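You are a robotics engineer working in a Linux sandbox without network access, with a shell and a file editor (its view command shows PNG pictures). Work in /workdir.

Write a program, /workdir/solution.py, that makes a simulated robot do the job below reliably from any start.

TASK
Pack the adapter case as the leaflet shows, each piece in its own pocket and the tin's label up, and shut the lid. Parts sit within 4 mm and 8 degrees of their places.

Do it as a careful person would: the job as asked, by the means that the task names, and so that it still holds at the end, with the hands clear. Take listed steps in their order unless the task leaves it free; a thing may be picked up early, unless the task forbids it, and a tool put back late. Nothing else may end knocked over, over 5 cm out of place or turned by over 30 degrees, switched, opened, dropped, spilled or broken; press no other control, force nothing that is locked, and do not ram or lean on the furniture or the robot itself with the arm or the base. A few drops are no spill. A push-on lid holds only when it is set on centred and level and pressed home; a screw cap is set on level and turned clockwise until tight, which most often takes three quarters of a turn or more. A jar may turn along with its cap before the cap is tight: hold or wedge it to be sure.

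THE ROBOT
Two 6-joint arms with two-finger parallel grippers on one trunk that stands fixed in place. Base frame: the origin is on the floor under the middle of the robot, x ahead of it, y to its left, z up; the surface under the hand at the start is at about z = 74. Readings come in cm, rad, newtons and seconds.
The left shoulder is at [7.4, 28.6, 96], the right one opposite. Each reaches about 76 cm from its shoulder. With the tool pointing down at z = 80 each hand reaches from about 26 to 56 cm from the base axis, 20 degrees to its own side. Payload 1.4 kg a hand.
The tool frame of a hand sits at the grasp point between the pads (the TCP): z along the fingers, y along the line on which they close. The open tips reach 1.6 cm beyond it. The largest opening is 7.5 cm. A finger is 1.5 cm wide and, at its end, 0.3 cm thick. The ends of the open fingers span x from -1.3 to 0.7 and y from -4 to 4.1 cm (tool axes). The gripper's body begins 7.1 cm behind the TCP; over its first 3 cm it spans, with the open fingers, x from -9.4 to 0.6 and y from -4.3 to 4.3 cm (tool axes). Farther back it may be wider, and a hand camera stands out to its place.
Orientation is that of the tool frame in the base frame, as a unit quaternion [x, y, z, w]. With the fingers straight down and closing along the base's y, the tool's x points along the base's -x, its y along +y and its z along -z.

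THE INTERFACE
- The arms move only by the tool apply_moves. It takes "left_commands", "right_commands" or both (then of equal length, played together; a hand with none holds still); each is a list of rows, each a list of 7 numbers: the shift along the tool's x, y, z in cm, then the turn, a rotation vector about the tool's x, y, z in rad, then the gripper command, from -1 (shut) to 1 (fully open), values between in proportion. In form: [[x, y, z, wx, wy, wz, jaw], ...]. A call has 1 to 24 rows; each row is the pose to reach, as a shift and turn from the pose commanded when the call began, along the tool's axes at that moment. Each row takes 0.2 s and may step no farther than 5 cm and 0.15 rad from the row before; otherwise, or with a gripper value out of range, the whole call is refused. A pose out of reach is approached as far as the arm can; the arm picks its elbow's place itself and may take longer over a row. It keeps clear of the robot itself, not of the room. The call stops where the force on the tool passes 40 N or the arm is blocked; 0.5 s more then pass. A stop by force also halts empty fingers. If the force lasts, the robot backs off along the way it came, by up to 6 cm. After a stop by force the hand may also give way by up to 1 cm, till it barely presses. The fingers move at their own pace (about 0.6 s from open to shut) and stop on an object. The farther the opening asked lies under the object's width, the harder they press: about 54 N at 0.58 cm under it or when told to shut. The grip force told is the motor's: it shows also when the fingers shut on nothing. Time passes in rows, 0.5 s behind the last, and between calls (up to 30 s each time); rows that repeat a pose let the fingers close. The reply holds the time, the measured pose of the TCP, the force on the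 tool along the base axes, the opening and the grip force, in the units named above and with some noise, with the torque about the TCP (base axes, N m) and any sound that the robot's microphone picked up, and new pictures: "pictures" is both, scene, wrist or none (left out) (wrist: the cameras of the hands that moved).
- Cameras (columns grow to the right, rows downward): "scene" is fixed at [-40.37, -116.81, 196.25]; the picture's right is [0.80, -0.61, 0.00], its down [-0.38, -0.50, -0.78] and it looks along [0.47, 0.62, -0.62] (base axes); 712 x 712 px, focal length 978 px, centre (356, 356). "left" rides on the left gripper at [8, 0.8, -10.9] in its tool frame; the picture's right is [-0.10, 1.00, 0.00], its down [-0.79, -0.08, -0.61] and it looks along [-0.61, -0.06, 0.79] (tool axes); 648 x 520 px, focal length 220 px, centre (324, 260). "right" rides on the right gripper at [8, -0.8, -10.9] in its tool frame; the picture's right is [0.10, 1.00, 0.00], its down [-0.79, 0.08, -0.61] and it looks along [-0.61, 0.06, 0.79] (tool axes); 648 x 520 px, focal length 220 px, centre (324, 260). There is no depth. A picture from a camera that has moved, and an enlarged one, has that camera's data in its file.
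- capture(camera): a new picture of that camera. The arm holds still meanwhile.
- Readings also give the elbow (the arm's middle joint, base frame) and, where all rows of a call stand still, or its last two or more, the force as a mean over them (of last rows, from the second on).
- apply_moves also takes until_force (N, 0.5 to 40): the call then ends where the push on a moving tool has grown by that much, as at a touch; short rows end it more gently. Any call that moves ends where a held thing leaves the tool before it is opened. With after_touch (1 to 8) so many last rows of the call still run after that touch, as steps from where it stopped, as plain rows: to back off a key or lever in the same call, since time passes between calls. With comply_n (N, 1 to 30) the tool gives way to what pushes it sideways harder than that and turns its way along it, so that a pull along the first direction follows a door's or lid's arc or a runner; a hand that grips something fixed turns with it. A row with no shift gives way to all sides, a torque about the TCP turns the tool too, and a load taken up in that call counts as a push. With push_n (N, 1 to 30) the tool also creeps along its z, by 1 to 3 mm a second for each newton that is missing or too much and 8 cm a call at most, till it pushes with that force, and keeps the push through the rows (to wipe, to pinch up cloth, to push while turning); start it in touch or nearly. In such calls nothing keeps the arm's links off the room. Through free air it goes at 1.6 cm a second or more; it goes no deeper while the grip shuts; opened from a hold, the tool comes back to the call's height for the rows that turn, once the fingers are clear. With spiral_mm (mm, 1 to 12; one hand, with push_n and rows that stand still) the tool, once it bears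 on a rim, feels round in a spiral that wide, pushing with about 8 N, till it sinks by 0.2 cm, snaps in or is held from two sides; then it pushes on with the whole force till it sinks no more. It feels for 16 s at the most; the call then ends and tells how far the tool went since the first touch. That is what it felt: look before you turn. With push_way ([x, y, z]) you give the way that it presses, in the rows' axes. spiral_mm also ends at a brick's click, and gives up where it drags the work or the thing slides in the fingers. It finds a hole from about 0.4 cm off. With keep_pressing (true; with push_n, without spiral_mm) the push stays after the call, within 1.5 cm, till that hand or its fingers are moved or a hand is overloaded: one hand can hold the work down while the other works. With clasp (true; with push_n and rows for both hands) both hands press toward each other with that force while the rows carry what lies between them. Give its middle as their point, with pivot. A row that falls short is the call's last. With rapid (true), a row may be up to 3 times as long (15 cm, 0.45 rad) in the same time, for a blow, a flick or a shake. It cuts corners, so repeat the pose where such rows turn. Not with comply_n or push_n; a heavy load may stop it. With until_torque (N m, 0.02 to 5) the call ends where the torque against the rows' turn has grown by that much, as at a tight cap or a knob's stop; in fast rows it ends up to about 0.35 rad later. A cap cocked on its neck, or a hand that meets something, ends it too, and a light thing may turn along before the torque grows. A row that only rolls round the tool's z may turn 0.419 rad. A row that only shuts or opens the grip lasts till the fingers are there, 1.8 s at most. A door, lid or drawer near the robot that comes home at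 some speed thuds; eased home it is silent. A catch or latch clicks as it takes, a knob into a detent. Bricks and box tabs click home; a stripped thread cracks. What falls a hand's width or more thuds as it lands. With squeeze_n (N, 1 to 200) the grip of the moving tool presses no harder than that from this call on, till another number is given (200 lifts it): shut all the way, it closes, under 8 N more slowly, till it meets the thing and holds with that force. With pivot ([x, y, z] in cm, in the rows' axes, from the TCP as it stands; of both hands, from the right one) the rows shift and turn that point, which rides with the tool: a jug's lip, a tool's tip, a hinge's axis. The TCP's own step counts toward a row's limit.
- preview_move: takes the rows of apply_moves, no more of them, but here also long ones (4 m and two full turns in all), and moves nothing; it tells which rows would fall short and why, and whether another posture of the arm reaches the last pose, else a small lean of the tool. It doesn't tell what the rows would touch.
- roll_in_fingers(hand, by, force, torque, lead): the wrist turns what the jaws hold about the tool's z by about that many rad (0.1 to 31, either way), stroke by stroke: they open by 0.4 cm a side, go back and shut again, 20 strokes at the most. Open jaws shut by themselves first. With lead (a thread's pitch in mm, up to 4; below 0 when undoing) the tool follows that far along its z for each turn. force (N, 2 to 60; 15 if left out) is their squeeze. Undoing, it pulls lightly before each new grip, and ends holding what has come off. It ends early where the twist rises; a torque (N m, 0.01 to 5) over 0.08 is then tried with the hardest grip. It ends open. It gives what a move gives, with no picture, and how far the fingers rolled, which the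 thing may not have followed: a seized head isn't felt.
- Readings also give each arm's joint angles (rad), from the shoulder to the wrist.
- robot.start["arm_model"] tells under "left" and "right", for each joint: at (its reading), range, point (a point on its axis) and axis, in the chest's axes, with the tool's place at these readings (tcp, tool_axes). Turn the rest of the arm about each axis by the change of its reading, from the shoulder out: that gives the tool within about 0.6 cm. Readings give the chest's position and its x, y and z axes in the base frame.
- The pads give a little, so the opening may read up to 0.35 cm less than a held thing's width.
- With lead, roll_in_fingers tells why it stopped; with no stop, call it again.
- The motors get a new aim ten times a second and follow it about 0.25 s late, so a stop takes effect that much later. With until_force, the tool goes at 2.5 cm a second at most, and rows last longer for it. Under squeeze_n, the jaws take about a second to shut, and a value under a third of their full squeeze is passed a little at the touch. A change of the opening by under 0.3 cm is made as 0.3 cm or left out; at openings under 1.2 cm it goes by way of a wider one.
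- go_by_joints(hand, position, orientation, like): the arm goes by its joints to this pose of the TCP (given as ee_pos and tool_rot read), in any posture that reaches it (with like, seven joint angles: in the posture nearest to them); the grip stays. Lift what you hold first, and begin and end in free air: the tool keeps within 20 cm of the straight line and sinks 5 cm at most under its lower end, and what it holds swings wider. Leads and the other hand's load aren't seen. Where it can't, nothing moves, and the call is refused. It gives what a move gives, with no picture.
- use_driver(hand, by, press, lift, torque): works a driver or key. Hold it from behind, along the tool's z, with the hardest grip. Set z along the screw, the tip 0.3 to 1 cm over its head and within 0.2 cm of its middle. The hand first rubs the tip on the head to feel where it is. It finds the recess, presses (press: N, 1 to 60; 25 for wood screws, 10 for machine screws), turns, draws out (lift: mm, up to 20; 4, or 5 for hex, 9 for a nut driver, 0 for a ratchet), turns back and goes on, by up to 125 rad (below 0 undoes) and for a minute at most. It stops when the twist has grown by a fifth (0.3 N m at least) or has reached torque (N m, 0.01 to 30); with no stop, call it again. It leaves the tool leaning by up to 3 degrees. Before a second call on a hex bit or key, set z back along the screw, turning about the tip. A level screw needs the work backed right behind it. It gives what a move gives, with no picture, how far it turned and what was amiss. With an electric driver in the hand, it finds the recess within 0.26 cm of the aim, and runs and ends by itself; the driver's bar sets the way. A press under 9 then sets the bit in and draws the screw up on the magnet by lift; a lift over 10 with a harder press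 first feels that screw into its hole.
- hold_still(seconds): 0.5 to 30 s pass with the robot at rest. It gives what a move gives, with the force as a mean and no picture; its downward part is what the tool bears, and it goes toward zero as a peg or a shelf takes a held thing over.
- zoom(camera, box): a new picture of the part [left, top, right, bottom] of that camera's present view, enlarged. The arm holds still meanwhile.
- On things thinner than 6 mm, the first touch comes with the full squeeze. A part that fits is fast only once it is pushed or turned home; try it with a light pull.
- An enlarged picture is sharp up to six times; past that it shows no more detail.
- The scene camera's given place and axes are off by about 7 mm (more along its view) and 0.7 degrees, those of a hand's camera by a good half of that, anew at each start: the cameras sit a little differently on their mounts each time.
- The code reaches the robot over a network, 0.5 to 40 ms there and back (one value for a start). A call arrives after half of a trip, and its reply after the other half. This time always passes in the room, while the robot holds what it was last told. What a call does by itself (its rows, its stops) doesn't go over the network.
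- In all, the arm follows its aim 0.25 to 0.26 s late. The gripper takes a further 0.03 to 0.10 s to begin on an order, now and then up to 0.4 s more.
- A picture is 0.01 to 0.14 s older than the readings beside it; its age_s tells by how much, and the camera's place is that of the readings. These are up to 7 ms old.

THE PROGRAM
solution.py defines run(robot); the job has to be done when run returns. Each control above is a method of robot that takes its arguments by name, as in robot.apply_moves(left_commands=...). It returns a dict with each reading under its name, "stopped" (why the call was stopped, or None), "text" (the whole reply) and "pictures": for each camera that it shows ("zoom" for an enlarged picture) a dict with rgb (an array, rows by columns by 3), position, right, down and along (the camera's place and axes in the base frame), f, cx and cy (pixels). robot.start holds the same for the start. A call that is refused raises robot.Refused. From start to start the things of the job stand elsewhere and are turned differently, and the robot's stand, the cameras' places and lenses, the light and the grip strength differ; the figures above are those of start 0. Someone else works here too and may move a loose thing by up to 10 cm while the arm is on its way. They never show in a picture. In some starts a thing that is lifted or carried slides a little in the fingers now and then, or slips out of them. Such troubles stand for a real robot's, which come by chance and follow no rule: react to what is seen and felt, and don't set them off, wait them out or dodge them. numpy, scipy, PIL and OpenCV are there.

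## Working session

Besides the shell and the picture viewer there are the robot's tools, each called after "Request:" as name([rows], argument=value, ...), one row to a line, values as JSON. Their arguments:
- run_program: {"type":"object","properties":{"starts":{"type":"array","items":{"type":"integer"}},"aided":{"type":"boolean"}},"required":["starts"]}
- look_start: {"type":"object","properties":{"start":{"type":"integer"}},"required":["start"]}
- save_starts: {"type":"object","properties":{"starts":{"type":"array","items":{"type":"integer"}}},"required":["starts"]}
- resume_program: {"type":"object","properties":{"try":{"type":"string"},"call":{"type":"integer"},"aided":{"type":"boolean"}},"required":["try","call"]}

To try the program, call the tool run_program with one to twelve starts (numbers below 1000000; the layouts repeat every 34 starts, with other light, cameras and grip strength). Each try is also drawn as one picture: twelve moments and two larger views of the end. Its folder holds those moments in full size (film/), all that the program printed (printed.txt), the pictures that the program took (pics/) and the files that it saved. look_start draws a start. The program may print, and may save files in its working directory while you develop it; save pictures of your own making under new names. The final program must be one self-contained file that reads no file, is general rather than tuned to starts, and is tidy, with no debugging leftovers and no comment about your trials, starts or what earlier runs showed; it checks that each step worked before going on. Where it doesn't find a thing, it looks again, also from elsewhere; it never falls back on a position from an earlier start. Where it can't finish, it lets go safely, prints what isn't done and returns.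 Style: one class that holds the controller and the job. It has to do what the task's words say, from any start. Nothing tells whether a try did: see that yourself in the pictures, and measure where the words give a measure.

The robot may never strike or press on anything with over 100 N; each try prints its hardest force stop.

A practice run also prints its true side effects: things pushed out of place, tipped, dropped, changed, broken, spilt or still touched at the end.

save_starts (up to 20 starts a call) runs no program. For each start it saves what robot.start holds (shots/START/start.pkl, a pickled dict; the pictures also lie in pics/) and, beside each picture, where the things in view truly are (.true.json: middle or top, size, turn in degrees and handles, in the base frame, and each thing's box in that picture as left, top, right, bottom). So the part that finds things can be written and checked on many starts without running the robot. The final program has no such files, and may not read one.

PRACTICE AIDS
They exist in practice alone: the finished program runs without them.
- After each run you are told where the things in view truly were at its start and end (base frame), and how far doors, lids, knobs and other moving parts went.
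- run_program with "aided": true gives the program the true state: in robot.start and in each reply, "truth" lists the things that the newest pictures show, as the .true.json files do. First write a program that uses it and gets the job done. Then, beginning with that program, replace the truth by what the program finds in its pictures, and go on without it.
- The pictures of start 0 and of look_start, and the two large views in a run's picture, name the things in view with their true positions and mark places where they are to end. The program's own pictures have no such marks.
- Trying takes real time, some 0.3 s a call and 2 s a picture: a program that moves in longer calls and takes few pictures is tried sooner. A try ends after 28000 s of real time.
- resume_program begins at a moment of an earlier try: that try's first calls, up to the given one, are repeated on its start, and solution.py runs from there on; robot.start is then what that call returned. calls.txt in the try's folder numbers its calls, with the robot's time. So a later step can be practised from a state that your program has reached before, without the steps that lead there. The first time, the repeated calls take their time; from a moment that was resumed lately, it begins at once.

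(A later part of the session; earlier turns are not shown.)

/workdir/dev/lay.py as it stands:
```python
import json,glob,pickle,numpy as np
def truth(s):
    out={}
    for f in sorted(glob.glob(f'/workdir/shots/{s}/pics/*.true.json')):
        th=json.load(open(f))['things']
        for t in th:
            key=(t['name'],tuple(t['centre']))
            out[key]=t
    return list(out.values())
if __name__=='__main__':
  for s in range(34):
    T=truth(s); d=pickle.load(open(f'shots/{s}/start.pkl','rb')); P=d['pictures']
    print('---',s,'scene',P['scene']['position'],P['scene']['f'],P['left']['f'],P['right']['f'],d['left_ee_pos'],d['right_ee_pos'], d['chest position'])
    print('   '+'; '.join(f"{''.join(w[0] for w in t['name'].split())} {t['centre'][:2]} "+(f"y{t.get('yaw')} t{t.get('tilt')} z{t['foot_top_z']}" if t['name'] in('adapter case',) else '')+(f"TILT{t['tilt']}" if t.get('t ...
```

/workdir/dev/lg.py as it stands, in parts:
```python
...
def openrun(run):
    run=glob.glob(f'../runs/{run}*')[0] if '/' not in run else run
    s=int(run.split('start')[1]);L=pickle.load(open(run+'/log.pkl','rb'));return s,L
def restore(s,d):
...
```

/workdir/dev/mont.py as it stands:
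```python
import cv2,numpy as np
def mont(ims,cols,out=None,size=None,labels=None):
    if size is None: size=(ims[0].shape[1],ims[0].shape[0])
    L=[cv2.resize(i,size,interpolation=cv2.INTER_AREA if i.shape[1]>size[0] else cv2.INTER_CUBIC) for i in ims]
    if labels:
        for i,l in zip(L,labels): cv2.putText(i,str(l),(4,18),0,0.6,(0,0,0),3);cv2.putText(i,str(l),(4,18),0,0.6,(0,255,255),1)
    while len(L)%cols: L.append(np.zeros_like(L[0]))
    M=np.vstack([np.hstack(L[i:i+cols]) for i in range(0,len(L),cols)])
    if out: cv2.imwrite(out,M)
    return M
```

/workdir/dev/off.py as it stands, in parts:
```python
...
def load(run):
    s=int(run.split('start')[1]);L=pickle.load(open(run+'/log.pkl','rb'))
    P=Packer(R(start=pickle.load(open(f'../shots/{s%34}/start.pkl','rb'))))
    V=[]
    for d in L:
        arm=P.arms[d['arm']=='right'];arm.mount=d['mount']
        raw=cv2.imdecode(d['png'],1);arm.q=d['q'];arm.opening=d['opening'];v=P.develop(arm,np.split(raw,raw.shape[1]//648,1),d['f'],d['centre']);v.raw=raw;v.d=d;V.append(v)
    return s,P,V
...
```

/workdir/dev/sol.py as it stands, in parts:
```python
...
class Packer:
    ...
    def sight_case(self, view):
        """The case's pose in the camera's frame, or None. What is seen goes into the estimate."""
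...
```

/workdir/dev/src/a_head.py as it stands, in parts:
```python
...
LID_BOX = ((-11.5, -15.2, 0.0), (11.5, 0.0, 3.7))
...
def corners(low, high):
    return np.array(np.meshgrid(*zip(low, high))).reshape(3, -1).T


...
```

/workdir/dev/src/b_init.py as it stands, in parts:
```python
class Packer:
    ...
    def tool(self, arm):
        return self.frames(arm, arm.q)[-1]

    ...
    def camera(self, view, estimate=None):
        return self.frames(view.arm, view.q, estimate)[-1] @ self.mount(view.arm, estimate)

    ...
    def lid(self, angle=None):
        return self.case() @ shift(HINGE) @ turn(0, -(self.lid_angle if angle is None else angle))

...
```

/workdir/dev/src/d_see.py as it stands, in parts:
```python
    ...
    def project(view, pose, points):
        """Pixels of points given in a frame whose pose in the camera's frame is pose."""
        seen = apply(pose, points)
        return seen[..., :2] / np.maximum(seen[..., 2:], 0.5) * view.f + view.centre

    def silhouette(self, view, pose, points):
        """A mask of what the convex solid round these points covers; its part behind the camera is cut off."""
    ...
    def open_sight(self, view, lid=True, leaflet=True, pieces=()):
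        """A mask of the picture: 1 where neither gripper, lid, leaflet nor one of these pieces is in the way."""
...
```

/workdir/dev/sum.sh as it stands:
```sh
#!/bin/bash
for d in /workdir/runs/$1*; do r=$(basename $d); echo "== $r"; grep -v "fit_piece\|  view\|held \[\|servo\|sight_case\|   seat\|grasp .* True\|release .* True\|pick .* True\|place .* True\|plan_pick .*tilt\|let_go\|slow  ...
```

Request:
run_program(starts=[76,80], aided=true)

```text
start 76: the program ran to its end; ended at 802 s after 442 calls; force stops 0; side effects: none; picture: runs/031_start76/film.png
truly, at the start (base frame, cm): adapter case middle [46.5, 15.8, 75.3], turned -93.0 degrees; large pilot ring middle [57.7, 34.2, 75.1], turned -72.0 degrees; large drive hub middle [30.3, 12.1, 76.1], turned -69.0 degrees; small pilot ring middle [38.8, 36.4, 75.1], turned 106.0 degrees; red injector sleeve middle [48.4, -27.7, 75.6], turned 103.0 degrees; yellow injector sleeve middle [33.0, 3.9, 75.6], turned -18.0 degrees; purple injector sleeve middle [50.2, -22.2, 75.6], turned 80.0 degrees; blue injector sleeve middle [46.0, -3.9, 75.6], turned -23.0 degrees; brass adapter middle [34.2, -9.7, 76.1], turned -94.0 degrees; brass adapter middle [38.1, -9.1, 76.1], turned 121.0 degrees; seal tin middle [38.4, 47.7, 75.3], turned -75.0 degrees; o-ring carton middle [41.5, -49.5, 74.8], turned -96.0 degrees; nozzle carton middle [50.5, -49.5, 74.9], turned -82.0 degrees; brown mailer left inner wall middle [38.0, -61.9, 74.1], turned to -0.0 degrees (shut 90.0, open 0.0); brown mailer left wall top middle [38.0, -65.0, 74.1], turned to -0.0 degrees (shut 90.0, open 0.0); adapter case lid middle [58.7, 15.1, 83.3], turned to 105.0 degrees (shut 0.0, open 105.0)
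truly, at the end (base frame, cm): adapter case middle [46.5, 15.8, 75.3], turned -93.0 degrees; large pilot ring middle [49.8, 22.5, 76.1], turned -128.0 degrees; large drive hub middle [49.8, 22.5, 77.1], turned -124.0 degrees; small pilot ring middle [43.2, 22.8, 76.1], turned 12.0 degrees; red injector sleeve middle [50.2, 16.8, 76.4], turned 152.0 degrees; yellow injector sleeve middle [50.0, 13.8, 76.4], turned -82.0 degrees; purple injector sleeve middle [49.8, 10.3, 76.4], turned 127.0 degrees; blue injector sleeve middle [49.7, 6.7, 76.4], turned -63.0 degrees; brass adapter middle [42.8, 14.3, 76.9], turned -82.0 degrees; brass adapter middle [43.0, 17.4, 76.9], turned 57.0 degrees; seal tin middle [42.7, 8.6, 76.3], turned -137.0 degrees; o-ring carton middle [41.5, -49.5, 74.8], turned -96.0 degrees; brown mailer left inner wall middle [38.0, -61.9, 74.1], turned to -0.0 degrees (shut 90.0, open 0.0); nozzle carton middle [50.5, -49.5, 74.9], turned -82.0 degrees; brown mailer left wall top middle [38.0, -65.0, 74.1], turned to -0.0 degrees (shut 90.0, open 0.0); brown mailer left front ear middle [30.1, -69.3, 74.1], turned to -0.0 degrees (shut 90.0, open 0.0)
truly, parts that move: brown mailer left inner wall turns from 90 (shut) to 0 (open) degrees: -0 at the start, -0 to -0 on the way, -0 at the end; brown mailer left wall top turns from 90 (shut) to 0 (open) degrees: -0 at the start, -0 to -0 on the way, -0 at the end; adapter case lid turns from 0 (shut) to 105 (open) degrees: 105 at the start, -0 to 105 on the way, -0 at the end; brown mailer left front ear turns from 90 (shut) to 0 (open) degrees: -0 at the start, -0 to -0 on the way, -0 at the end; brown mailer left outer wall turns from 90 (shut) to 0 (open) degrees: -0 at the start, -0 to -0 on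 the way, -0 at the end

start 80: the program ran to its end; ended at 2411 s after 1460 calls; force stops 0; side effects: none; picture: runs/031_start80/film.png
truly, at the start (base frame, cm): adapter case middle [50.2, 4.4, 75.3], turned 92.0 degrees; large pilot ring middle [60.1, 38.4, 75.1], turned -99.0 degrees; large drive hub middle [32.6, 21.8, 76.1], turned 174.0 degrees; small pilot ring middle [50.9, 28.3, 75.1], turned -7.0 degrees; small drive hub middle [67.0, 30.7, 75.9], turned 50.0 degrees; red injector sleeve middle [55.0, -13.9, 75.6], turned -72.0 degrees; yellow injector sleeve middle [28.1, -23.4, 75.6], turned 69.0 degrees; purple injector sleeve middle [36.1, -11.8, 75.6], turned -42.0 degrees; blue injector sleeve middle [34.3, 3.0, 75.6], turned -50.0 degrees; brass adapter middle [49.7, -12.2, 76.1], turned -53.0 degrees; brass adapter middle [23.6, -2.6, 76.1], turned -141.0 degrees; seal tin middle [24.7, 25.6, 75.3], turned 119.0 degrees; adapter case lid middle [38.0, 3.9, 83.3], turned to 105.0 degrees (shut 0.0, open 105.0); leaflet middle [72.0, -14.1, 87.3], turned -97.0 degrees; o-ring carton middle [36.5, -49.5, 74.8], turned -96.0 degrees
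truly, at the end (base frame, cm): adapter case middle [57.2, 1.1, 75.3], turned 68.0 degrees; large pilot ring middle [51.8, -4.0, 76.1], turned -174.0 degrees; large drive hub middle [51.7, -4.0, 77.1], turned 148.0 degrees; small pilot ring middle [58.0, -6.6, 76.1], turned -76.0 degrees; small drive hub middle [57.9, -6.6, 76.9], turned -25.0 degrees; red injector sleeve middle [53.3, 1.4, 76.4], turned -27.0 degrees; yellow injector sleeve middle [54.5, 4.3, 76.4], turned 45.0 degrees; purple injector sleeve middle [55.8, 7.4, 76.4], turned 0.0 degrees; blue injector sleeve middle [26.5, 5.0, 75.6], turned 67.0 degrees; brass adapter middle [60.0, -1.6, 76.9], turned 7.0 degrees; brass adapter middle [61.1, 1.4, 76.9], turned -120.0 degrees; seal tin middle [63.1, 6.7, 76.3], turned -136.0 degrees; o-ring carton middle [36.5, -49.5, 74.8], turned -96.0 degrees; nozzle carton middle [45.5, -49.5, 74.9], turned -82.0 degrees; brown mailer left inner wall middle [33.0, -61.9, 74.1], turned to -0.0 degrees (shut 90.0, open 0.0); brown mailer left wall top middle [33.0, -65.0, 74.1], turned to -0.0 degrees (shut 90.0, open 0.0)
truly, parts that move: adapter case lid turns from 0 (shut) to 105 (open) degrees: 105 at the start, 78.4 to 105 on the way, 105 at the end; brown mailer left inner wall turns from 90 (shut) to 0 (open) degrees: -0 at the start, -0 to -0 on the way, -0 at the end; brown mailer left wall top turns from 90 (shut) to 0 (open) degrees: -0 at the start, -0 to -0 on the way, -0 at the end; brown mailer left front ear turns from 90 (shut) to 0 (open) degrees: -0 at the start, -0 to -0 on the way, -0 at the end; brown mailer left lid wing turns from 90 (shut) to 0 (open) degrees: 0 at the start, 0 to 0 on the way, 0 at the end
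Not done: blue sleeve not packed, lid not shut
```

```bash
nproc; cd /workdir/dev; ./sum.sh 031 30
```

```text
2
== 031_start76
pick_out ['small hub'] ('0.00', False, False) 11.9s
pick_out ['small hub'] ('0.61', ([63.7, 20.2, 75.8]), '1.00') 9.5s
search ['small hub'] True 60.2s
survey [] True 141.0s
!! 133.1 apply_moves stopped in row 5 (left hand): the held thing left the tool; the commanded pose is no
pick ['small ring'] False 29.5s
find_case_again ['left'] True 7.6s
pick_out ['small ring'] ('0.70', ([38.5, 36.5, 75. ]), '1.00') 2.4s
search ['small ring'] True 10.6s
plan_pick ['small hub'] None 0.0s
plan_lid [] ('left', 10, 10, (10.96)) 0.5s
sight_lid [] (None, (77.0)) 0.1s
swing_lid [] True 36.4s
plan_rest ['left'] ('tilt 43', ([54. , 32. , 75.9]), 'up 1.00') 0.2s
set_down ['left'] True 23.0s
plan_lid [] ('left', 10, 10, (10.79)) 0.5s
sight_lid [] (None, (105.0)) 0.1s
swing_lid [] True 39.8s
fetch_from_behind_lid ['small hub'] True 129.4s
inspect [] True 26.9s
plan_lid [] ('left', 30, 32, (30.96)) 1.4s
!! 793.8 apply_moves None ['heard: click']
sight_lid [] (None, (0.0)) 0.1s
swing_lid [] True 45.8s
shut_lid [] True 45.8s
== 031_start80
survey [] True 82.8s
sight_over_pocket ['left'] None 3.0s
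place ['left'] False 14.6s
find_case_again ['left'] True 7.6s
!! 226.9 apply_moves stopped in row 11 (left hand): the held thing left the tool; the commanded pose is n
engage ['left'] False 8.1s
place ['left'] False 8.2s
pick_out ['large hub'] ('0.56', ([68.4, 19. , 75.8]), '0.03') 4.1s
search ['large hub'] True 13.4s
plan_rest ['left'] ('tilt 42', ([46. , 20. , 76.2]), 'up -0.00') 0.3s
set_down ['left'] True 18.7s
pick ['large hub'] False 21.5s
find_case_again ['left'] True 5.8s
plan_rest ['left'] ('tilt 54', ([50. , 20. , 76.1]), 'up 0.92') 0.2s
set_down ['left'] False 14.1s
place ['left'] False 14.1s
find_case_again ['left'] True 12.5s
plan_rest ['left'] ('tilt 57', ([50. , 20. , 76.1]), 'up 0.98') 0.2s
set_down ['left'] True 21.2s
!! 484.5 apply_moves stopped in row 9 (left hand): the held thing left the tool; the commanded pose is no
engage ['left'] False 6.0s
place ['left'] False 6.0s
pick_out ['yellow sleeve'] ('0.79', ([33.1, -7.1, 76. ]), '1.00') 3.8s
search ['yellow sleeve'] True 13.6s
plan_rest ['right'] ('tilt 45', ([ 30. , -12. , 75.6]), 'up 0.99') 0.3s
set_down ['right'] True 15.5s
plan_pick ['blue sleeve'] None 0.1s
plan_lid [] ('left', 10, 10, (11.57)) 0.4s
sight_lid [] (None, (81.0)) 0.1s
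swing_lid [] True 37.0s
```

```bash
cd /workdir/dev; ./sum.sh 031_start80 200 | tail -n +31 | head -120
```

```text
swing_lid [] True 37.0s
plan_rest ['left'] ('tilt 1', ([26. , 4. , 75.6]), 'up 1.00') 0.4s
set_down ['left'] True 16.3s
plan_lid [] ('left', 8, 8, (9.57)) 0.4s
sight_lid [] (None, (88.0)) 0.1s
swing_lid [] False 25.4s
plan_lid [] ('left', 6, 6, (7.57)) 0.4s
TRUTH moved adapter case [50.2 4.4 75.3] [49.7 4.4 76.9] 13
TRUTH moved large pilot ring [47.4 -2.5 76.1] [46.8 -2.5 77. ] 13
TRUTH moved large drive hub [47.3 -2.4 77.1] [46.5 -2.4 78. ] 13
TRUTH moved small pilot ring [54.1 -2.3 76.1] [53.3 -2.3 78.5] 13
TRUTH moved small drive hub [54. -2.2 76.9] [53.1 -2.3 79.3] 13
TRUTH moved red injector sleeve [46.6 3.1 76.4] [46. 3. 77.2] 13
TRUTH moved yellow injector sleeve [46.5 6.2 76.4] [45.9 6.2 77.2] 13
TRUTH moved purple injector sleeve [46.4 9.6 76.4] [45.8 9.6 77.2] 13
sight_lid [] (None, (89.0)) 0.1s
swing_lid [] False 37.4s
plan_lid [] ('left', 6, 6, (7.57)) 0.5s
TRUTH moved adapter case [50.2 4.4 75.3] [49.9 4.4 76.5] 9
TRUTH moved large pilot ring [47.4 -2.5 76.1] [47. -2.5 76.8] 9
TRUTH moved large drive hub [47.4 -2.4 77.1] [46.8 -2.4 77.8] 9
TRUTH moved small pilot ring [54. -2.3 76.1] [53.5 -2.3 77.9] 9
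TRUTH moved small drive hub [54. -2.3 76.9] [53.3 -2.3 78.7] 9
TRUTH moved red injector sleeve [46.5 3.1 76.4] [46.1 3. 77. ] 9
TRUTH moved yellow injector sleeve [46.5 6.2 76.4] [46. 6.2 77. ] 9
TRUTH moved purple injector sleeve [46.4 9.6 76.4] [45.9 9.6 77. ] 9
sight_lid [] (None, (90.0)) 0.0s
swing_lid [] False 36.4s
fetch_from_behind_lid ['blue sleeve'] True 179.3s
!! 750.6 apply_moves None ['the left forearm leant on something, up to 8 N']
!! 751.7 apply_moves None ['the left forearm leant on something, up to 13 N']
!! 752.7 apply_moves None ['the left forearm leant on something, up to 14 N']
!! 753.6 apply_moves None ['the left forearm leant on something, up to 14 N']
!! 754.3 apply_moves None ['the left forearm leant on something, up to 14 N']
!! 755.8 apply_moves None ['the left forearm leant on something, up to 15 N']
!! 756.5 apply_moves None ['the left forearm leant on something, up to 15 N']
!! 757.3 apply_moves None ['the left forearm leant on something, up to 15 N']
!! 758.0 apply_moves None ['the left forearm leant on something, up to 16 N']
!! 758.7 apply_moves None ['the left forearm leant on something, up to 16 N']
!! 760.0 apply_moves None ['the left forearm leant on something, up to 15 N']
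!! 760.7 apply_moves None ['the left forearm leant on something, up to 15 N']
!! 761.4 apply_moves None ['the left forearm leant on something, up to 15 N']
!! 762.2 apply_moves None ['the left forearm leant on something, up to 15 N']
!! 762.9 apply_moves None ['the left forearm leant on something, up to 14 N']
!! 764.2 apply_moves None ['the left forearm leant on something, up to 14 N']
!! 764.9 apply_moves None ['the left forearm leant on something, up to 14 N']
!! 765.6 apply_moves None ['the left forearm leant on something, up to 15 N']
!! 766.3 apply_moves None ['the left forearm leant on something, up to 15 N']
!! 767.5 apply_moves None ['the left forearm leant on something, up to 16 N']
!! 769.0 apply_moves None ['the left forearm leant on something, up to 14 N']
!! 769.7 apply_moves None ['the left forearm leant on something, up to 14 N']
!! 770.4 apply_moves None ['the left forearm leant on something, up to 14 N']
!! 771.2 apply_moves None ['the left forearm leant on something, up to 14 N']
!! 771.9 apply_moves None ['the left forearm leant on something, up to 14 N']
!! 774.2 apply_moves None ['the left forearm leant on something, up to 15 N']
pick ['blue sleeve'] False 80.6s
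find_case_again ['left'] True 10.2s
!! 790.8 apply_moves stopped in row 1 (left hand): the arm was blocked (hand on something outside); the c
pick ['blue sleeve'] False 20.7s
find_case_again ['left'] True 7.5s
TRUTH moved adapter case [50.3 4.6 75.3] [54.3 0.9 75.3] 0
TRUTH moved large pilot ring [47.4 -2.2 76.1] [48.9 -4.3 76.1] 0
TRUTH moved large drive hub [47.5 -2.2 77.1] [48.9 -4.3 77.1] 0
TRUTH moved small pilot ring [54.1 -2.1 76.1] [55.4 -7.1 77.3] 15
TRUTH moved small drive hub [54. -2.1 76.9] [55.4 -7.2 77.3] 17
TRUTH moved red injector sleeve [46.7 3.3 76.4] [50.5 1.2 76.4] 0
TRUTH moved yellow injector sleeve [46.6 6.4 76.4] [51.7 4. 76.4] 1
TRUTH moved purple injector sleeve [46.6 9.8 76.4] [53.1 7.1 76.6] 7
engage ['left'] False 9.9s
pick ['blue sleeve'] False 11.0s
find_case_again ['left'] True 6.3s
plan_rest ['right'] ('tilt 1', ([26. , 4. , 75.6]), 'up 1.00') 0.3s
set_down ['right'] True 18.2s
plan_rest ['left'] ('tilt 7', ([26. , 4. , 75.6]), 'up 1.00') 0.3s
set_down ['left'] True 18.0s
plan_rest ['right'] ('tilt 0', ([26. , 4. , 75.6]), 'up 1.00') 0.2s
set_down ['right'] True 18.3s
plan_rest ['right'] ('tilt 15', ([26. , 4. , 75.6]), 'up 1.00') 0.3s
set_down ['right'] True 17.0s
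plan_rest ['right'] ('tilt 8', ([26. , 4. , 75.6]), 'up 1.00') 0.2s
set_down ['right'] True 17.3s
plan_rest ['left'] ('tilt 14', ([26. , 4. , 75.6]), 'up 1.00') 0.2s
set_down ['left'] True 15.9s
plan_rest ['left'] ('tilt 8', ([26. , 4. , 75.6]), 'up 1.00') 0.2s
set_down ['left'] True 14.3s
plan_rest ['left'] ('tilt 29', ([26. , 4. , 75.6]), 'up 1.00') 0.3s
set_down ['left'] True 16.8s
!! 1070.2 apply_moves stopped in row 6 (right hand): the held thing left the tool; the commanded pose is 
engage ['right'] False 7.0s
place ['right'] False 7.0s
pick_out ['first adapter'] ('0.34', ([ 45.6, -10.6, 75. ]), '0.01') 11.6s
pick_out ['first adapter'] ('0.59', ([ 45.5, -10.6, 74.8]), '-0.00') 2.8s
search ['first adapter'] True 24.6s
plan_pick ['first adapter'] None 0.0s
fetch_from_behind_lid ['first adapter'] False 0.0s
plan_drag ['first adapter'] ((-1.574485687639767), ([0.23318403, 4.82317443, 0. ])) 0.3s
TRUTH moved adapter case [54.2 1.2 75.3] [54.5 3. 75.3] 0
TRUTH moved large pilot ring [48.9 -4.1 76.1] [49.6 -2.5 76.1] 0
TRUTH moved large drive hub [48.9 -4.1 77.1] [49.6 -2.6 77.1] 0
TRUTH moved small pilot ring [55.9 -6.8 77.3] [56.7 -4.9 77.3] 4
TRUTH moved small drive hub [55.9 -6.8 76.9] [56.7 -4.9 76.9] 0
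TRUTH moved red injector sleeve [50.4 1.4 76.4] [50.7 3. 76.4] 0
TRUTH moved yellow injector sleeve [51.5 4.3 76.4] [51.7 6. 76.4] 0
TRUTH moved purple injector sleeve [52.7 7.5 76.4] [52.7 9.2 76.4] 0
find_case_again ['left'] True 4.6s
drag_case ['first adapter'] True 42.1s
!! 1140.6 apply_moves stopped in row 5 (right hand): the held thing left the tool; the commanded pose is 
pick ['first adapter'] False 36.9s
find_case_again ['right'] True 8.1s
pick_out ['first adapter'] ('0.39', ([ 45.7, -10.9, 75. ]), '-0.00') 17.0s
pick_out ['first adapter'] ('0.59', ([ 45.7, -10.5, 75. ]), '-0.00') 3.8s
search ['first adapter'] True 35.1s
plan_rest ['right'] ('tilt 15', ([ 46., -12., 75.]), 'up 0.00') 0.0s
set_down ['right'] True 18.5s
plan_rest ['right'] ('tilt 40', ([ 42. , -12. , 76.1]), 'up 1.00') 0.1s
set_down ['right'] True 25.3s
check_hold ['right'] False 5.5s
sight_over_pocket ['right'] None 7.7s
place ['right'] False 55.5s
find_case_again ['right'] True 6.1s
```

```bash
cd /workdir/dev; grep -B3 "sight_lid" ../runs/031_start80/trace.txt | grep view; grep -B3 "sight_lid" ../runs/031_start76/trace.txt | grep view;  ks=$(grep -B3 "sight_lid" ../runs/031_start80/trace.txt | grep view | awk '{print $2}' | head -4 | paste -sd,); cat > l3.py <<'E'
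from lg import *
ims=[];lab=[]
for run,ks in zip(sys.argv[1::2],sys.argv[2::2]):
  s,L=openrun(run)
  for k in eval('['+ks+']'):
    P,v,p=restore(s,L[k]);im=v.raw[...,::-1].copy();now=[t['now'] for t in L[k]['truth'] if t['name']=='adapter case lid']
    c=corners(*LID_BOX);u=P.project(v,inv(P.camera(v))@P.lid(np.radians(now[0])),c)
    for i in range(8):
        for j in range(i):
            if (c[i]!=c[j]).sum()==1 and abs(u[[i,j]]).max()<9000: cv2.line(im,tuple(u[i].astype(int)),tuple(u[j].astype(int)),(0,0,255),2)
    ims.append(im);lab.append(f'{k} {now} {P.tool(v.arm)[:3,3].round()}')
mont(ims,2,'m0.png',(864,347),lab)
E
python l3.py 031_start80 $ks
```

```text
  view 115 wide None left 643.3
  view 116 wide None left 656.0
  view 121 wide None left 686.6
  view 122 wide None left 700.2
  view 124 wide None left 720.8
  view 126 wide None left 741.4
  view 46 wide None left 235.4
  view 47 wide None left 249.8
  view 52 wide None left 290.2
  view 53 wide None left 305.5
  view 148 wide None left 799.0
```

View /workdir/dev/m0.png

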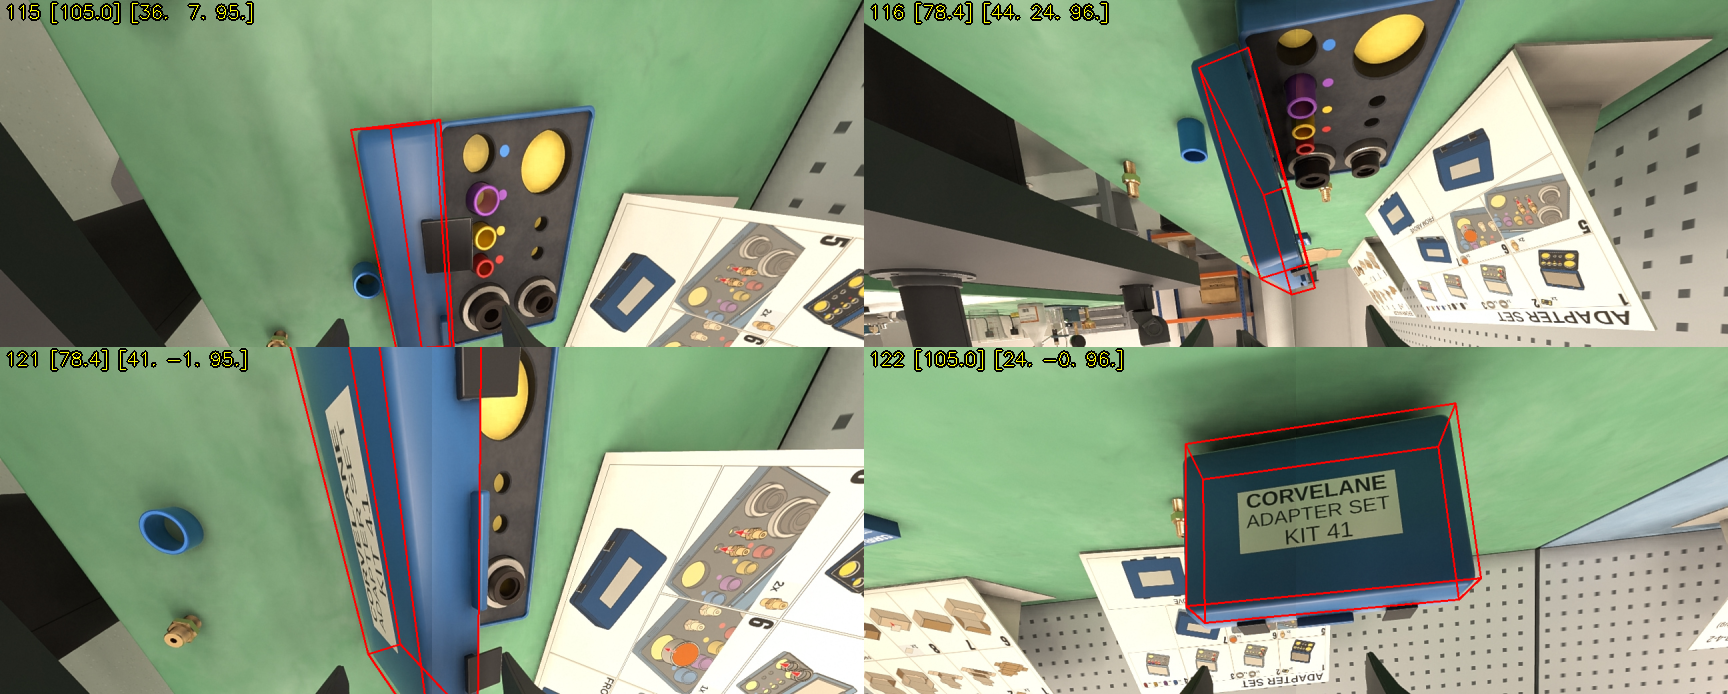

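```bash
cd /workdir/dev; cat > l4.py <<'E'
from lg import *
for run in sorted(glob.glob('../runs/02[2-8]*')+glob.glob('../runs/031*')):
    try: T=open(run+'/trace.txt').read().split('\n')
    except: continue
    ks=[]
    for i,l in enumerate(T):
        if 'plan_lid' in l:
            j=i
            while j<len(T) and not T[j].startswith('  view') and 'swing_lid' not in T[j]: j+=1
            if j<len(T) and T[j].startswith('  view'): ks.append(int(T[j].split()[1]))
    if not ks: continue
    try: s,L=openrun(run)
    except Exception as e: continue
    o=[]
    for k in ks[:7]:
        d=L[k];now=[t['now'] for t in d['truth'] or [] if t['name']=='adapter case lid']
        if not now: continue
        P,v,p=restore(s,d);seen=P.sight_case(v) is not None
        w=(v.maps['blue']-v.maps['green']-0.5*v.maps['dark'])*P.open_sight(v,lid=False)
        a=np.array([w[P.silhouette(v,l,corners(*LID_BOX))].sum() for l in inv(P.camera(v))@P.lid(np.radians(np.arange(112)))])
        o.append('%d:%.0f/%d%s'%(k,now[0],a.argmax(),'' if seen else '-'))
    print(run[8:],*o,flush=True)
E
python l4.py
```

```text
022_start35 12:105/81 14:105/81 16:105/82 18:105/80 20:105/82 22:105/81 24:105/81
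022_start43 28:105/105 34:77/79 176:105/105
022_start57 43:105/105 49:78/79
022_start61 24:105/102 26:105/102 28:105/103 34:76/75 130:105/103 133:105/103
022_start63 94:105/104 100:79/80 130:105/104
022_start65 30:105/103 36:76/76
024_start50 128:105/104 135:78/79 384:105/104 391:78/79
025_start41 170:105/104
025_start48 167:105/104
025_start50 50:105/104 57:79/80
025_start69 8:105/103 14:75/75 134:105/103
028_start46 82:105/104
028_start58 121:105/104
028_start62 97:105/105 104:78/79 114:105/105 120:78/79 165:105/104
028_start66 71:105/104 77:79/79- 292:105/105
028_start84 48:105/104 55:78/80 57:105/105 65:78/80 150:105/104
031_start76 46:105/104 52:74/74 147:105/104
031_start80 115:105/105 121:78/77 123:105/103 125:105/104
```

```bash
cd /workdir/dev; python l3.py 022_start35 12,14 022_start61 24,131; ./sum.sh 022_start35 14
```

```text
== 022_start35
pick_out ['large ring'] False 4.0s
pick_out ['large ring'] True 2.9s
search ['large ring'] True 38.2s
survey [] True 105.9s
plan_pick ['large ring'] None 0.0s
plan_lid [] ('left', 10, 10, (10.52)) 0.6s
sight_lid [] (None, (105.0)) 0.1s
swing_lid [] False 20.2s
plan_lid [] ('left', 2, 2, (2.52)) 0.9s
sight_lid [] (None, (105.0)) 0.1s
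swing_lid [] True 20.2s
fetch_from_behind_lid ['large ring'] True 40.4s
plan_pick ['large ring'] None 0.0s
plan_lid [] ('left', 10, 10, (10.52)) 0.5s
```

View /workdir/dev/m0.png

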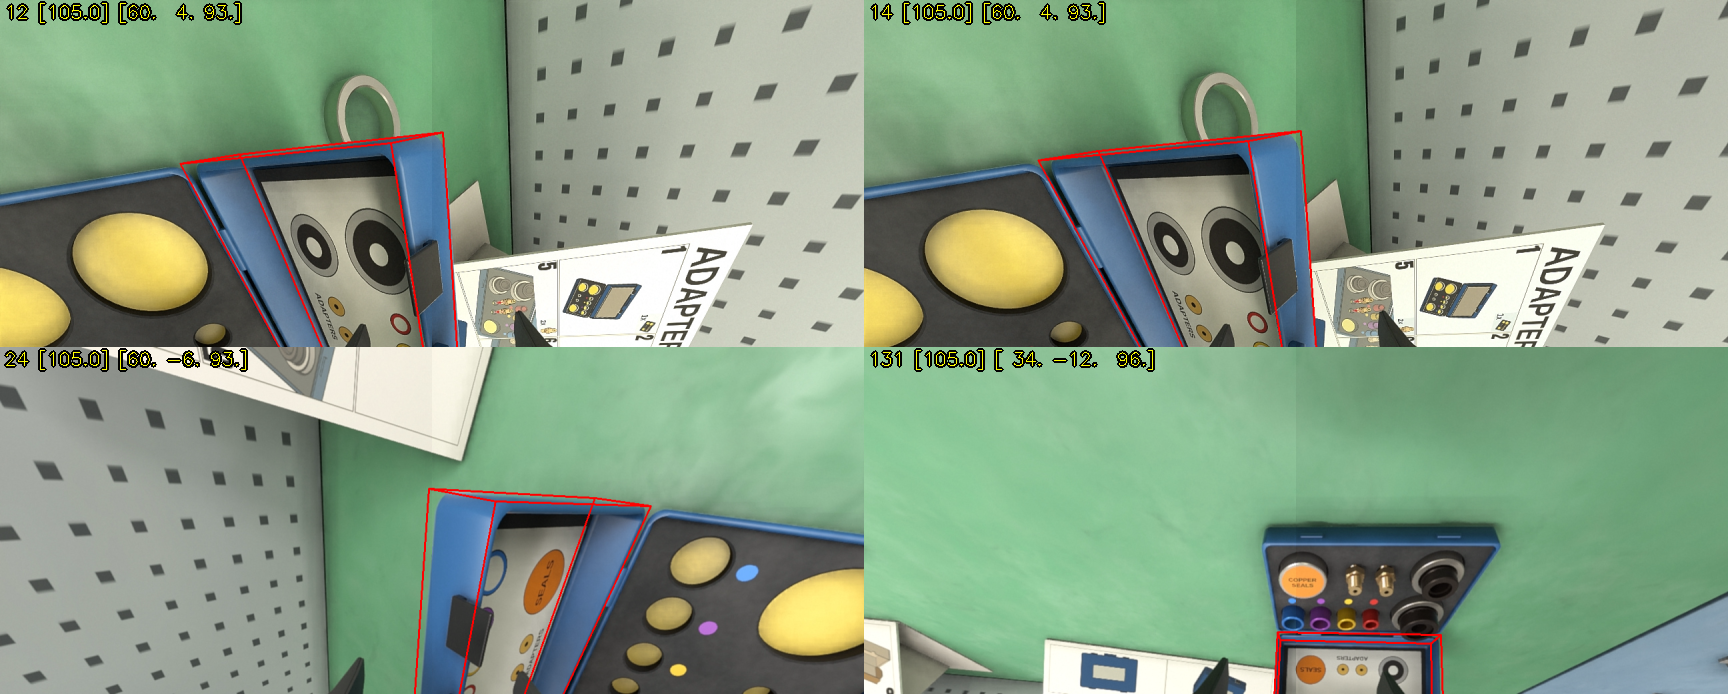

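```bash
cd /workdir/dev; cat > l5.py <<'E'
from lg import *
import os
if not os.path.exists('lids2.pkl'):
  out=[]
  for run in sorted(glob.glob('../runs/018*')+glob.glob('../runs/02[0-8]*')+glob.glob('../runs/031*')):
    try: T=open(run+'/trace.txt').read().split('\n');s,L=openrun(run)
    except: continue
    ks=[]
    for i,l in enumerate(T):
        j=i
        if 'plan_lid' in l:
            while j<len(T) and not T[j].startswith('  view') and 'swing_lid' not in T[j]: j+=1
            if j<len(T) and T[j].startswith('  view'): ks.append(('pre',int(T[j].split()[1])))
        if 'sight_lid' in l:
            while j>0 and not T[j].startswith('  view'): j-=1
            ks.append(('post',int(T[j].split()[1])))
    for kind,k in ks[:12]:
        d=L[k];now=[t['now'] for t in d['truth'] or [] if t['name']=='adapter case lid']
        if now: out.append((run[8:],s,k,kind,now[0],d))
  pickle.dump(out,open('lids2.pkl','wb'))
res=[]
for run,s,k,kind,now,d in pickle.load(open('lids2.pkl','rb')):
    try: P,v,p=restore(s,d)
    except Exception as e: continue
    if kind=='pre': P.sight_case(v)
    sight=P.open_sight(v,lid=False);B,G,D=(v.maps[n]*sight for n in('blue','green','dark'));sc=[]
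    for l in inv(P.camera(v))@P.lid(np.radians(np.arange(106))):
        m=P.silhouette(v,l,corners(*LID_BOX));h=P.silhouette(v,l,corners((-10.6,-14.8,0),(10.6,-0.6,0)))&(inv(l)[2,3]<0)
        w=m&~h
        sc.append((B[m].sum(),G[m].sum(),D[m].sum(),B[w].sum(),D[w].sum(),sight[w].sum(),G[w].sum()))
    res.append((run,k,kind,now,np.array(sc)))
pickle.dump(res,open('lids3.pkl','wb'))
E
python l5.py; cat > l6.py <<'E'
from off import *
res=pickle.load(open('lids3.pkl','rb'))
for name,w in dict(old=[1,-1,-.5,0,0,0,0],nodark=[1,-1,0,0,0,0,0],walldark=[1,-1,0,0,-.5,0,0],wall=[0,-1,0,1,0,-.3,0],wall2=[1,-1,0,0,0,-.3,0],wall3=[1,-1,0,0.5,-.3,-.15,0],wall4=[1,-1,0,1,0,-.3,0]).items():
    e=[(r,k,kind,now,int((sc@w).argmax())) for r,k,kind,now,sc in res]
    print(name,'pre',[(r[4:],k,round(n),a) for r,k,kd,n,a in e if kd=='pre' and abs(a-n)>4][:6],'\n    post',[(r[9:],k,round(n),a) for r,k,kd,n,a in e if kd=='post' and abs(a-n)>(4 if n>1 else 1)])
print(len(res))
E
python l6.py
```

```text
old pre [('start35', 12, 105, 81), ('start35', 14, 105, 81), ('start35', 16, 105, 82), ('start35', 18, 105, 80), ('start35', 20, 105, 82), ('start35', 22, 105, 81)] 
    post [('12', 104, 79, 67), ('57', 44, 78, 73), ('57', 50, 105, 96), ('50', 385, 78, 73), ('69', 9, 75, 80), ('46', 83, 77, 71), ('80', 122, 105, 88), ('80', 124, 105, 89), ('80', 126, 105, 90)]
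nodark pre [('start35', 12, 105, 49), ('start35', 14, 105, 47), ('start35', 16, 105, 45), ('start35', 18, 105, 43), ('start35', 20, 105, 45), ('start35', 22, 105, 44)] 
    post [('12', 104, 79, 0), ('57', 50, 105, 96), ('50', 385, 78, 73), ('69', 9, 75, 80), ('80', 122, 105, 98), ('80', 124, 105, 99), ('80', 126, 105, 100)]
walldark pre [('start35', 14, 105, 97), ('start35', 18, 105, 97), ('start35', 22, 105, 81)] 
    post [('12', 104, 79, 67), ('57', 44, 78, 73), ('50', 385, 78, 73), ('69', 9, 75, 80), ('46', 83, 77, 71), ('80', 122, 105, 88), ('80', 124, 105, 89), ('80', 126, 105, 90)]
wall pre [('start13', 51, 105, 100), ('start19', 119, 105, 100)] 
    post [('13', 49, 105, 100), ('13', 51, 105, 100), ('13', 53, 105, 100), ('12', 104, 79, 59), ('57', 44, 78, 73), ('61', 29, 76, 81), ('50', 385, 78, 72), ('69', 9, 75, 83), ('46', 83, 77, 64), ('76', 47, 74, 80), ('76', 53, 105, 0), ('80', 122, 105, 88), ('80', 124, 105, 89), ('80', 126, 105, 90)]
wall2 pre [] 
    post [('12', 104, 79, 59), ('57', 44, 78, 73), ('61', 29, 76, 80), ('50', 385, 78, 72), ('69', 9, 75, 80), ('46', 83, 77, 64), ('80', 122, 105, 88), ('80', 124, 105, 89), ('80', 126, 105, 90)]
wall3 pre [] 
    post [('12', 104, 79, 67), ('50', 385, 78, 73), ('69', 9, 75, 80), ('80', 122, 105, 93), ('80', 124, 105, 96), ('80', 126, 105, 94)]
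wall4 pre [] 
    post [('12', 104, 79, 67), ('50', 385, 78, 74), ('69', 9, 75, 80), ('80', 122, 105, 98), ('80', 124, 105, 99), ('80', 126, 105, 100)]
138
```

```bash
cd /workdir/dev; ./sum.sh 031_start80 400 | tail -n +151 | grep -v "TRUTH\|plan_rest.*26. , 4\|set_down .* True" | head -50; grep -n "226.9" -B12 -A3 ../runs/031_start80/trace.txt | cut -c1-170 | head -60
```

```text
sight_over_pocket ['right'] None 1.8s
place ['right'] False 181.5s
find_case_again ['right'] True 6.9s
sight_over_pocket ['right'] None 2.2s
place ['right'] False 19.7s
find_case_again ['right'] True 5.6s
sight_over_pocket ['right'] None 2.0s
place ['right'] False 20.4s
find_case_again ['right'] True 6.5s
check_hold ['right'] False 9.0s
sight_over_pocket ['right'] None 11.1s
place ['right'] False 43.0s
find_case_again ['right'] True 5.7s
check_hold ['right'] False 5.2s
sight_over_pocket ['right'] None 7.3s
place ['right'] False 26.3s
find_case_again ['right'] True 5.2s
sight_over_pocket ['right'] None 1.8s
place ['right'] False 19.4s
find_case_again ['right'] True 5.5s
check_hold ['right'] False 5.1s
sight_over_pocket ['right'] None 7.3s
place ['right'] False 29.9s
find_case_again ['right'] True 4.3s
sight_over_pocket ['right'] None 1.5s
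place ['right'] False 18.0s
find_case_again ['right'] True 6.3s
plan_rest ['right'] ('tilt 55', ([ 50. , -12. , 76.1]), 'up 1.00') 0.2s
place ['left'] False 19.2s
find_case_again ['left'] True 18.2s
!! 1785.4 apply_moves stopped in row 9 (right hand): the held thing left the tool; the commanded pose is 
engage ['right'] False 3.3s
set_down ['right'] False 3.5s
place ['right'] False 3.6s
pick_out ['blue sleeve'] ('0.80', ([26.6, 4.3, 75.7]), '1.00') 3.1s
search ['blue sleeve'] True 16.5s
pick ['blue sleeve'] False 83.0s
find_case_again ['right'] True 4.4s
pick ['blue sleeve'] False 48.4s
find_case_again ['left'] True 5.1s
pick ['blue sleeve'] False 54.3s
find_case_again ['left'] True 5.3s
135-   plan_pick ['large hub'] ('left', 'tilt 0', array([31.9, 21. , 78. ])) 0.2s
136-  view 39 pick large hub left 214.0
137-   fit_piece ['large hub'] 0.67 0.4s
138-   fit_piece ['large hub'] 0.67 0.3s
139-  view 40 pick large hub left 219.2
140-   fit_piece ['large hub'] 0.62 0.2s
141-   fit_piece ['large hub'] 0.62 0.2s
142-   grasp ['left', 'large hub'] True 2.4s
143-  view 41 check_hold large hub left 222.9
144-   fit_piece ['large hub'] 0.51 0.2s
145-     held [ 0.02 -0.04  1.79] -0.4 op 4.44
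146-   pick ['large hub'] True 27.3s
147:   !! 226.9 apply_moves stopped in row 11 (left hand): the held thing left the tool; the commanded pose is now the measured one ['heard: thud', 'stopped in row 11 (le
148-   engage ['left'] False 8.1s
149-   place ['left'] False 8.2s
150-  view 42 wide large hub left 233.2
```

```bash
cd /workdir/dev; n=$(grep -n "check_hold \['right'\] False" ../runs/031_start80/trace.txt | head -1 | cut -d: -f1); sed -n "$((n-50)),$((n+75))p" ../runs/031_start80/trace.txt | grep -v "TRUTH" | cut -c1-130
```

```text
   fit_piece ['first adapter'] 0.40 0.4s
   fit_piece ['first adapter'] 0.09 0.3s
   fit_piece ['first adapter'] 0.12 0.3s
   fit_piece ['first adapter'] 0.08 0.3s
   fit_piece ['first adapter'] 0.20 0.3s
   fit_piece ['first adapter'] 0.10 0.3s
   fit_piece ['first adapter'] 0.09 0.4s
   fit_piece ['first adapter'] 0.08 0.3s
   fit_piece ['first adapter'] 0.10 0.3s
   sight_piece ['right', 'first adapter'] ('0.40', array([ 41.9, -11.9,  76.1]), '1.00') 5.4s
   !! 1226.4 apply_moves None ['stops so far: 1']
   grasp ['right', 'first adapter'] True 5.2s
   !! 1228.0 apply_moves None ['stops so far: 1']
  view 203 check_hold first adapter right 1228.0
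   fit_piece ['first adapter'] 0.36 0.4s
   fit_piece ['first adapter'] 0.37 0.4s
   fit_piece ['first adapter'] 0.39 0.4s
     held [1.18 0.02 1.8 ] -47.4 op 1.28
   pick ['first adapter'] True 31.3s
   !! 1232.7 apply_moves None ['stops so far: 1']
  view 204 place first adapter right 1232.7
   fit_piece ['first adapter'] 0.44 0.4s
   fit_piece ['first adapter'] 0.47 0.4s
   fit_piece ['first adapter'] 0.47 0.4s
     held [1.09 0.05 2.1 ] -45.4 op 1.28
     servo [ 0.32 -0.02] foot 4.64 lean 2.3 sc 0.47
   !! 1235.2 apply_moves None ['stops so far: 1']
   !! 1240.5 apply_moves None ['stops so far: 1']
  view 205 place first adapter right 1240.5
   fit_piece ['first adapter'] 0.47 0.3s
     held [1.09 0.06 2.09] -45.1 op 1.28
     servo [-0.02  0.23] foot 2.97 lean 0.3 sc 0.47
   !! 1246.3 apply_moves None ['stops so far: 1']
  view 206 place first adapter right 1246.3
   fit_piece ['first adapter'] 0.39 0.4s
   fit_piece ['first adapter'] 0.38 0.3s
   fit_piece ['first adapter'] 0.38 0.3s
     held [1.05 0.06 2.15] -44.8 op 1.28
     servo [-0.    0.08] foot 2.80 lean 0.4 sc 0.38
   !! 1252.9 apply_moves None ['stops so far: 1']
  view 207 place first adapter right 1252.9
   fit_piece ['first adapter'] 0.25 0.3s
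   fit_piece ['first adapter'] 0.33 0.3s
   sight_held [] False 0.6s
  view 208 check_hold first adapter right 1252.9
   fit_piece ['first adapter'] 0.13 0.4s
   fit_piece ['first adapter'] 0.19 0.2s
   fit_piece ['first adapter'] 0.29 0.2s
   sight_held [] False 0.8s
   !! 1255.4 apply_moves None ['stops so far: 1']
   check_hold ['right'] False 5.5s
   sight_over_pocket ['right'] None 7.7s
   !! 1256.9 apply_moves None ['stops so far: 1']
   place ['right'] False 55.5s
   !! 1259.0 apply_moves None ['stops so far: 1']
  view 209 wide first adapter right 1259.0
   find_case_again ['right'] True 6.1s
   !! 1262.2 apply_moves None ['stops so far: 1']
  view 210 place first adapter right 1262.2
   fit_piece ['first adapter'] 0.48 0.2s
     held [1.09 0.04 2.09] -45.1 op 1.28
     servo [ 0.3  -0.17] foot 4.52 lean 0.6 sc 0.48
   !! 1263.9 apply_moves None ['stops so far: 1']
   !! 1269.2 apply_moves None ['stops so far: 1']
  view 211 place first adapter right 1269.2
   fit_piece ['first adapter'] 0.49 0.2s
     held [1.09 0.04 2.09] -45.1 op 1.28
     servo [-0.21  0.19] foot 2.74 lean 0.6 sc 0.49
   !! 1274.9 apply_moves None ['stops so far: 1']
  view 212 place first adapter right 1274.9
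   fit_piece ['first adapter'] 0.46 0.2s
     held [1.09 0.04 2.09] -45.1 op 1.28
     servo [-0.08 -0.1 ] foot 2.71 lean 0.6 sc 0.46
   !! 1280.6 apply_moves None ['stops so far: 1']
  view 213 place first adapter right 1280.6
   fit_piece ['first adapter'] 0.46 0.2s
     held [1.09 0.04 2.11] -45.2 op 1.28
     servo [0.05 0.05] foot 3.01 lean 0.7 sc 0.46
   !! 1286.2 apply_moves None ['stops so far: 1']
  view 214 place first adapter right 1286.2
   fit_piece ['first adapter'] 0.47 0.3s
     held [1.09 0.04 2.1 ] -45.2 op 1.28
     servo [0.81 0.38] foot 2.35 lean 1.5 sc 0.47
   !! 1292.0 apply_moves None ['stops so far: 1']
  view 215 place first adapter right 1292.0
   fit_piece ['first adapter'] 0.49 0.2s
     held [1.09 0.04 2.1 ] -45.4 op 1.28
     servo [-0.31 -0.17] foot 2.98 lean 0.8 sc 0.49
   !! 1297.8 apply_moves None ['stops so far: 1']
  view 216 place first adapter right 1297.8
   fit_piece ['first adapter'] 0.47 0.3s
     held [1.09 0.03 2.1 ] -45.2 op 1.28
     servo [-0.22 -0.13] foot 2.78 lean 0.8 sc 0.47
   !! 1303.7 apply_moves None ['stops so far: 1']
  view 217 place first adapter right 1303.7
   fit_piece ['first adapter'] 0.46 0.3s
     held [1.1  0.03 2.08] -45.5 op 1.28
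     servo [ 0.06 -0.11] foot 2.24 lean 0.3 sc 0.46
   !! 1309.5 apply_moves None ['stops so far: 1']
  view 218 place first adapter right 1309.5
   fit_piece ['first adapter'] 0.49 0.3s
     held [1.09 0.03 2.1 ] -45.3 op 1.28
     servo [-0.16 -0.03] foot 3.05 lean 0.6 sc 0.49
   !! 1315.3 apply_moves None ['stops so far: 1']
  view 219 place first adapter right 1315.3
   fit_piece ['first adapter'] 0.48 0.3s
     held [1.11 0.04 2.08] -45.8 op 1.28
     servo [ 0.03 -0.03] foot 2.20 lean 0.4 sc 0.48
   !! 1321.2 apply_moves None ['stops so far: 1']
  view 220 place first adapter right 1321.2
   fit_piece ['first adapter'] 0.44 0.3s
   fit_piece ['first adapter'] 0.48 0.3s
     held [1.12 0.04 2.16] -51.4 op 1.28
     servo [0.14 0.01] foot 2.13 lean 5.3 sc 0.48
   !! 1327.4 apply_moves None ['stops so far: 1']
  view 221 place first adapter right 1327.4
   fit_piece ['first adapter'] 0.43 0.2s
   fit_piece ['first adapter'] 0.46 0.2s
   fit_piece ['first adapter'] 0.45 0.2s
     held [1.07 0.04 2.25] -54.0 op 1.28
     servo [-0.43 -0.29] foot 2.87 lean 9.4 sc 0.45
   !! 1329.2 apply_moves None ['stops so far: 1']
   !! 1334.6 apply_moves None ['stops so far: 1']
  view 222 place first adapter right 1334.6
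   fit_piece ['first adapter'] 0.40 0.3s
   fit_piece ['first adapter'] 0.40 0.3s
```

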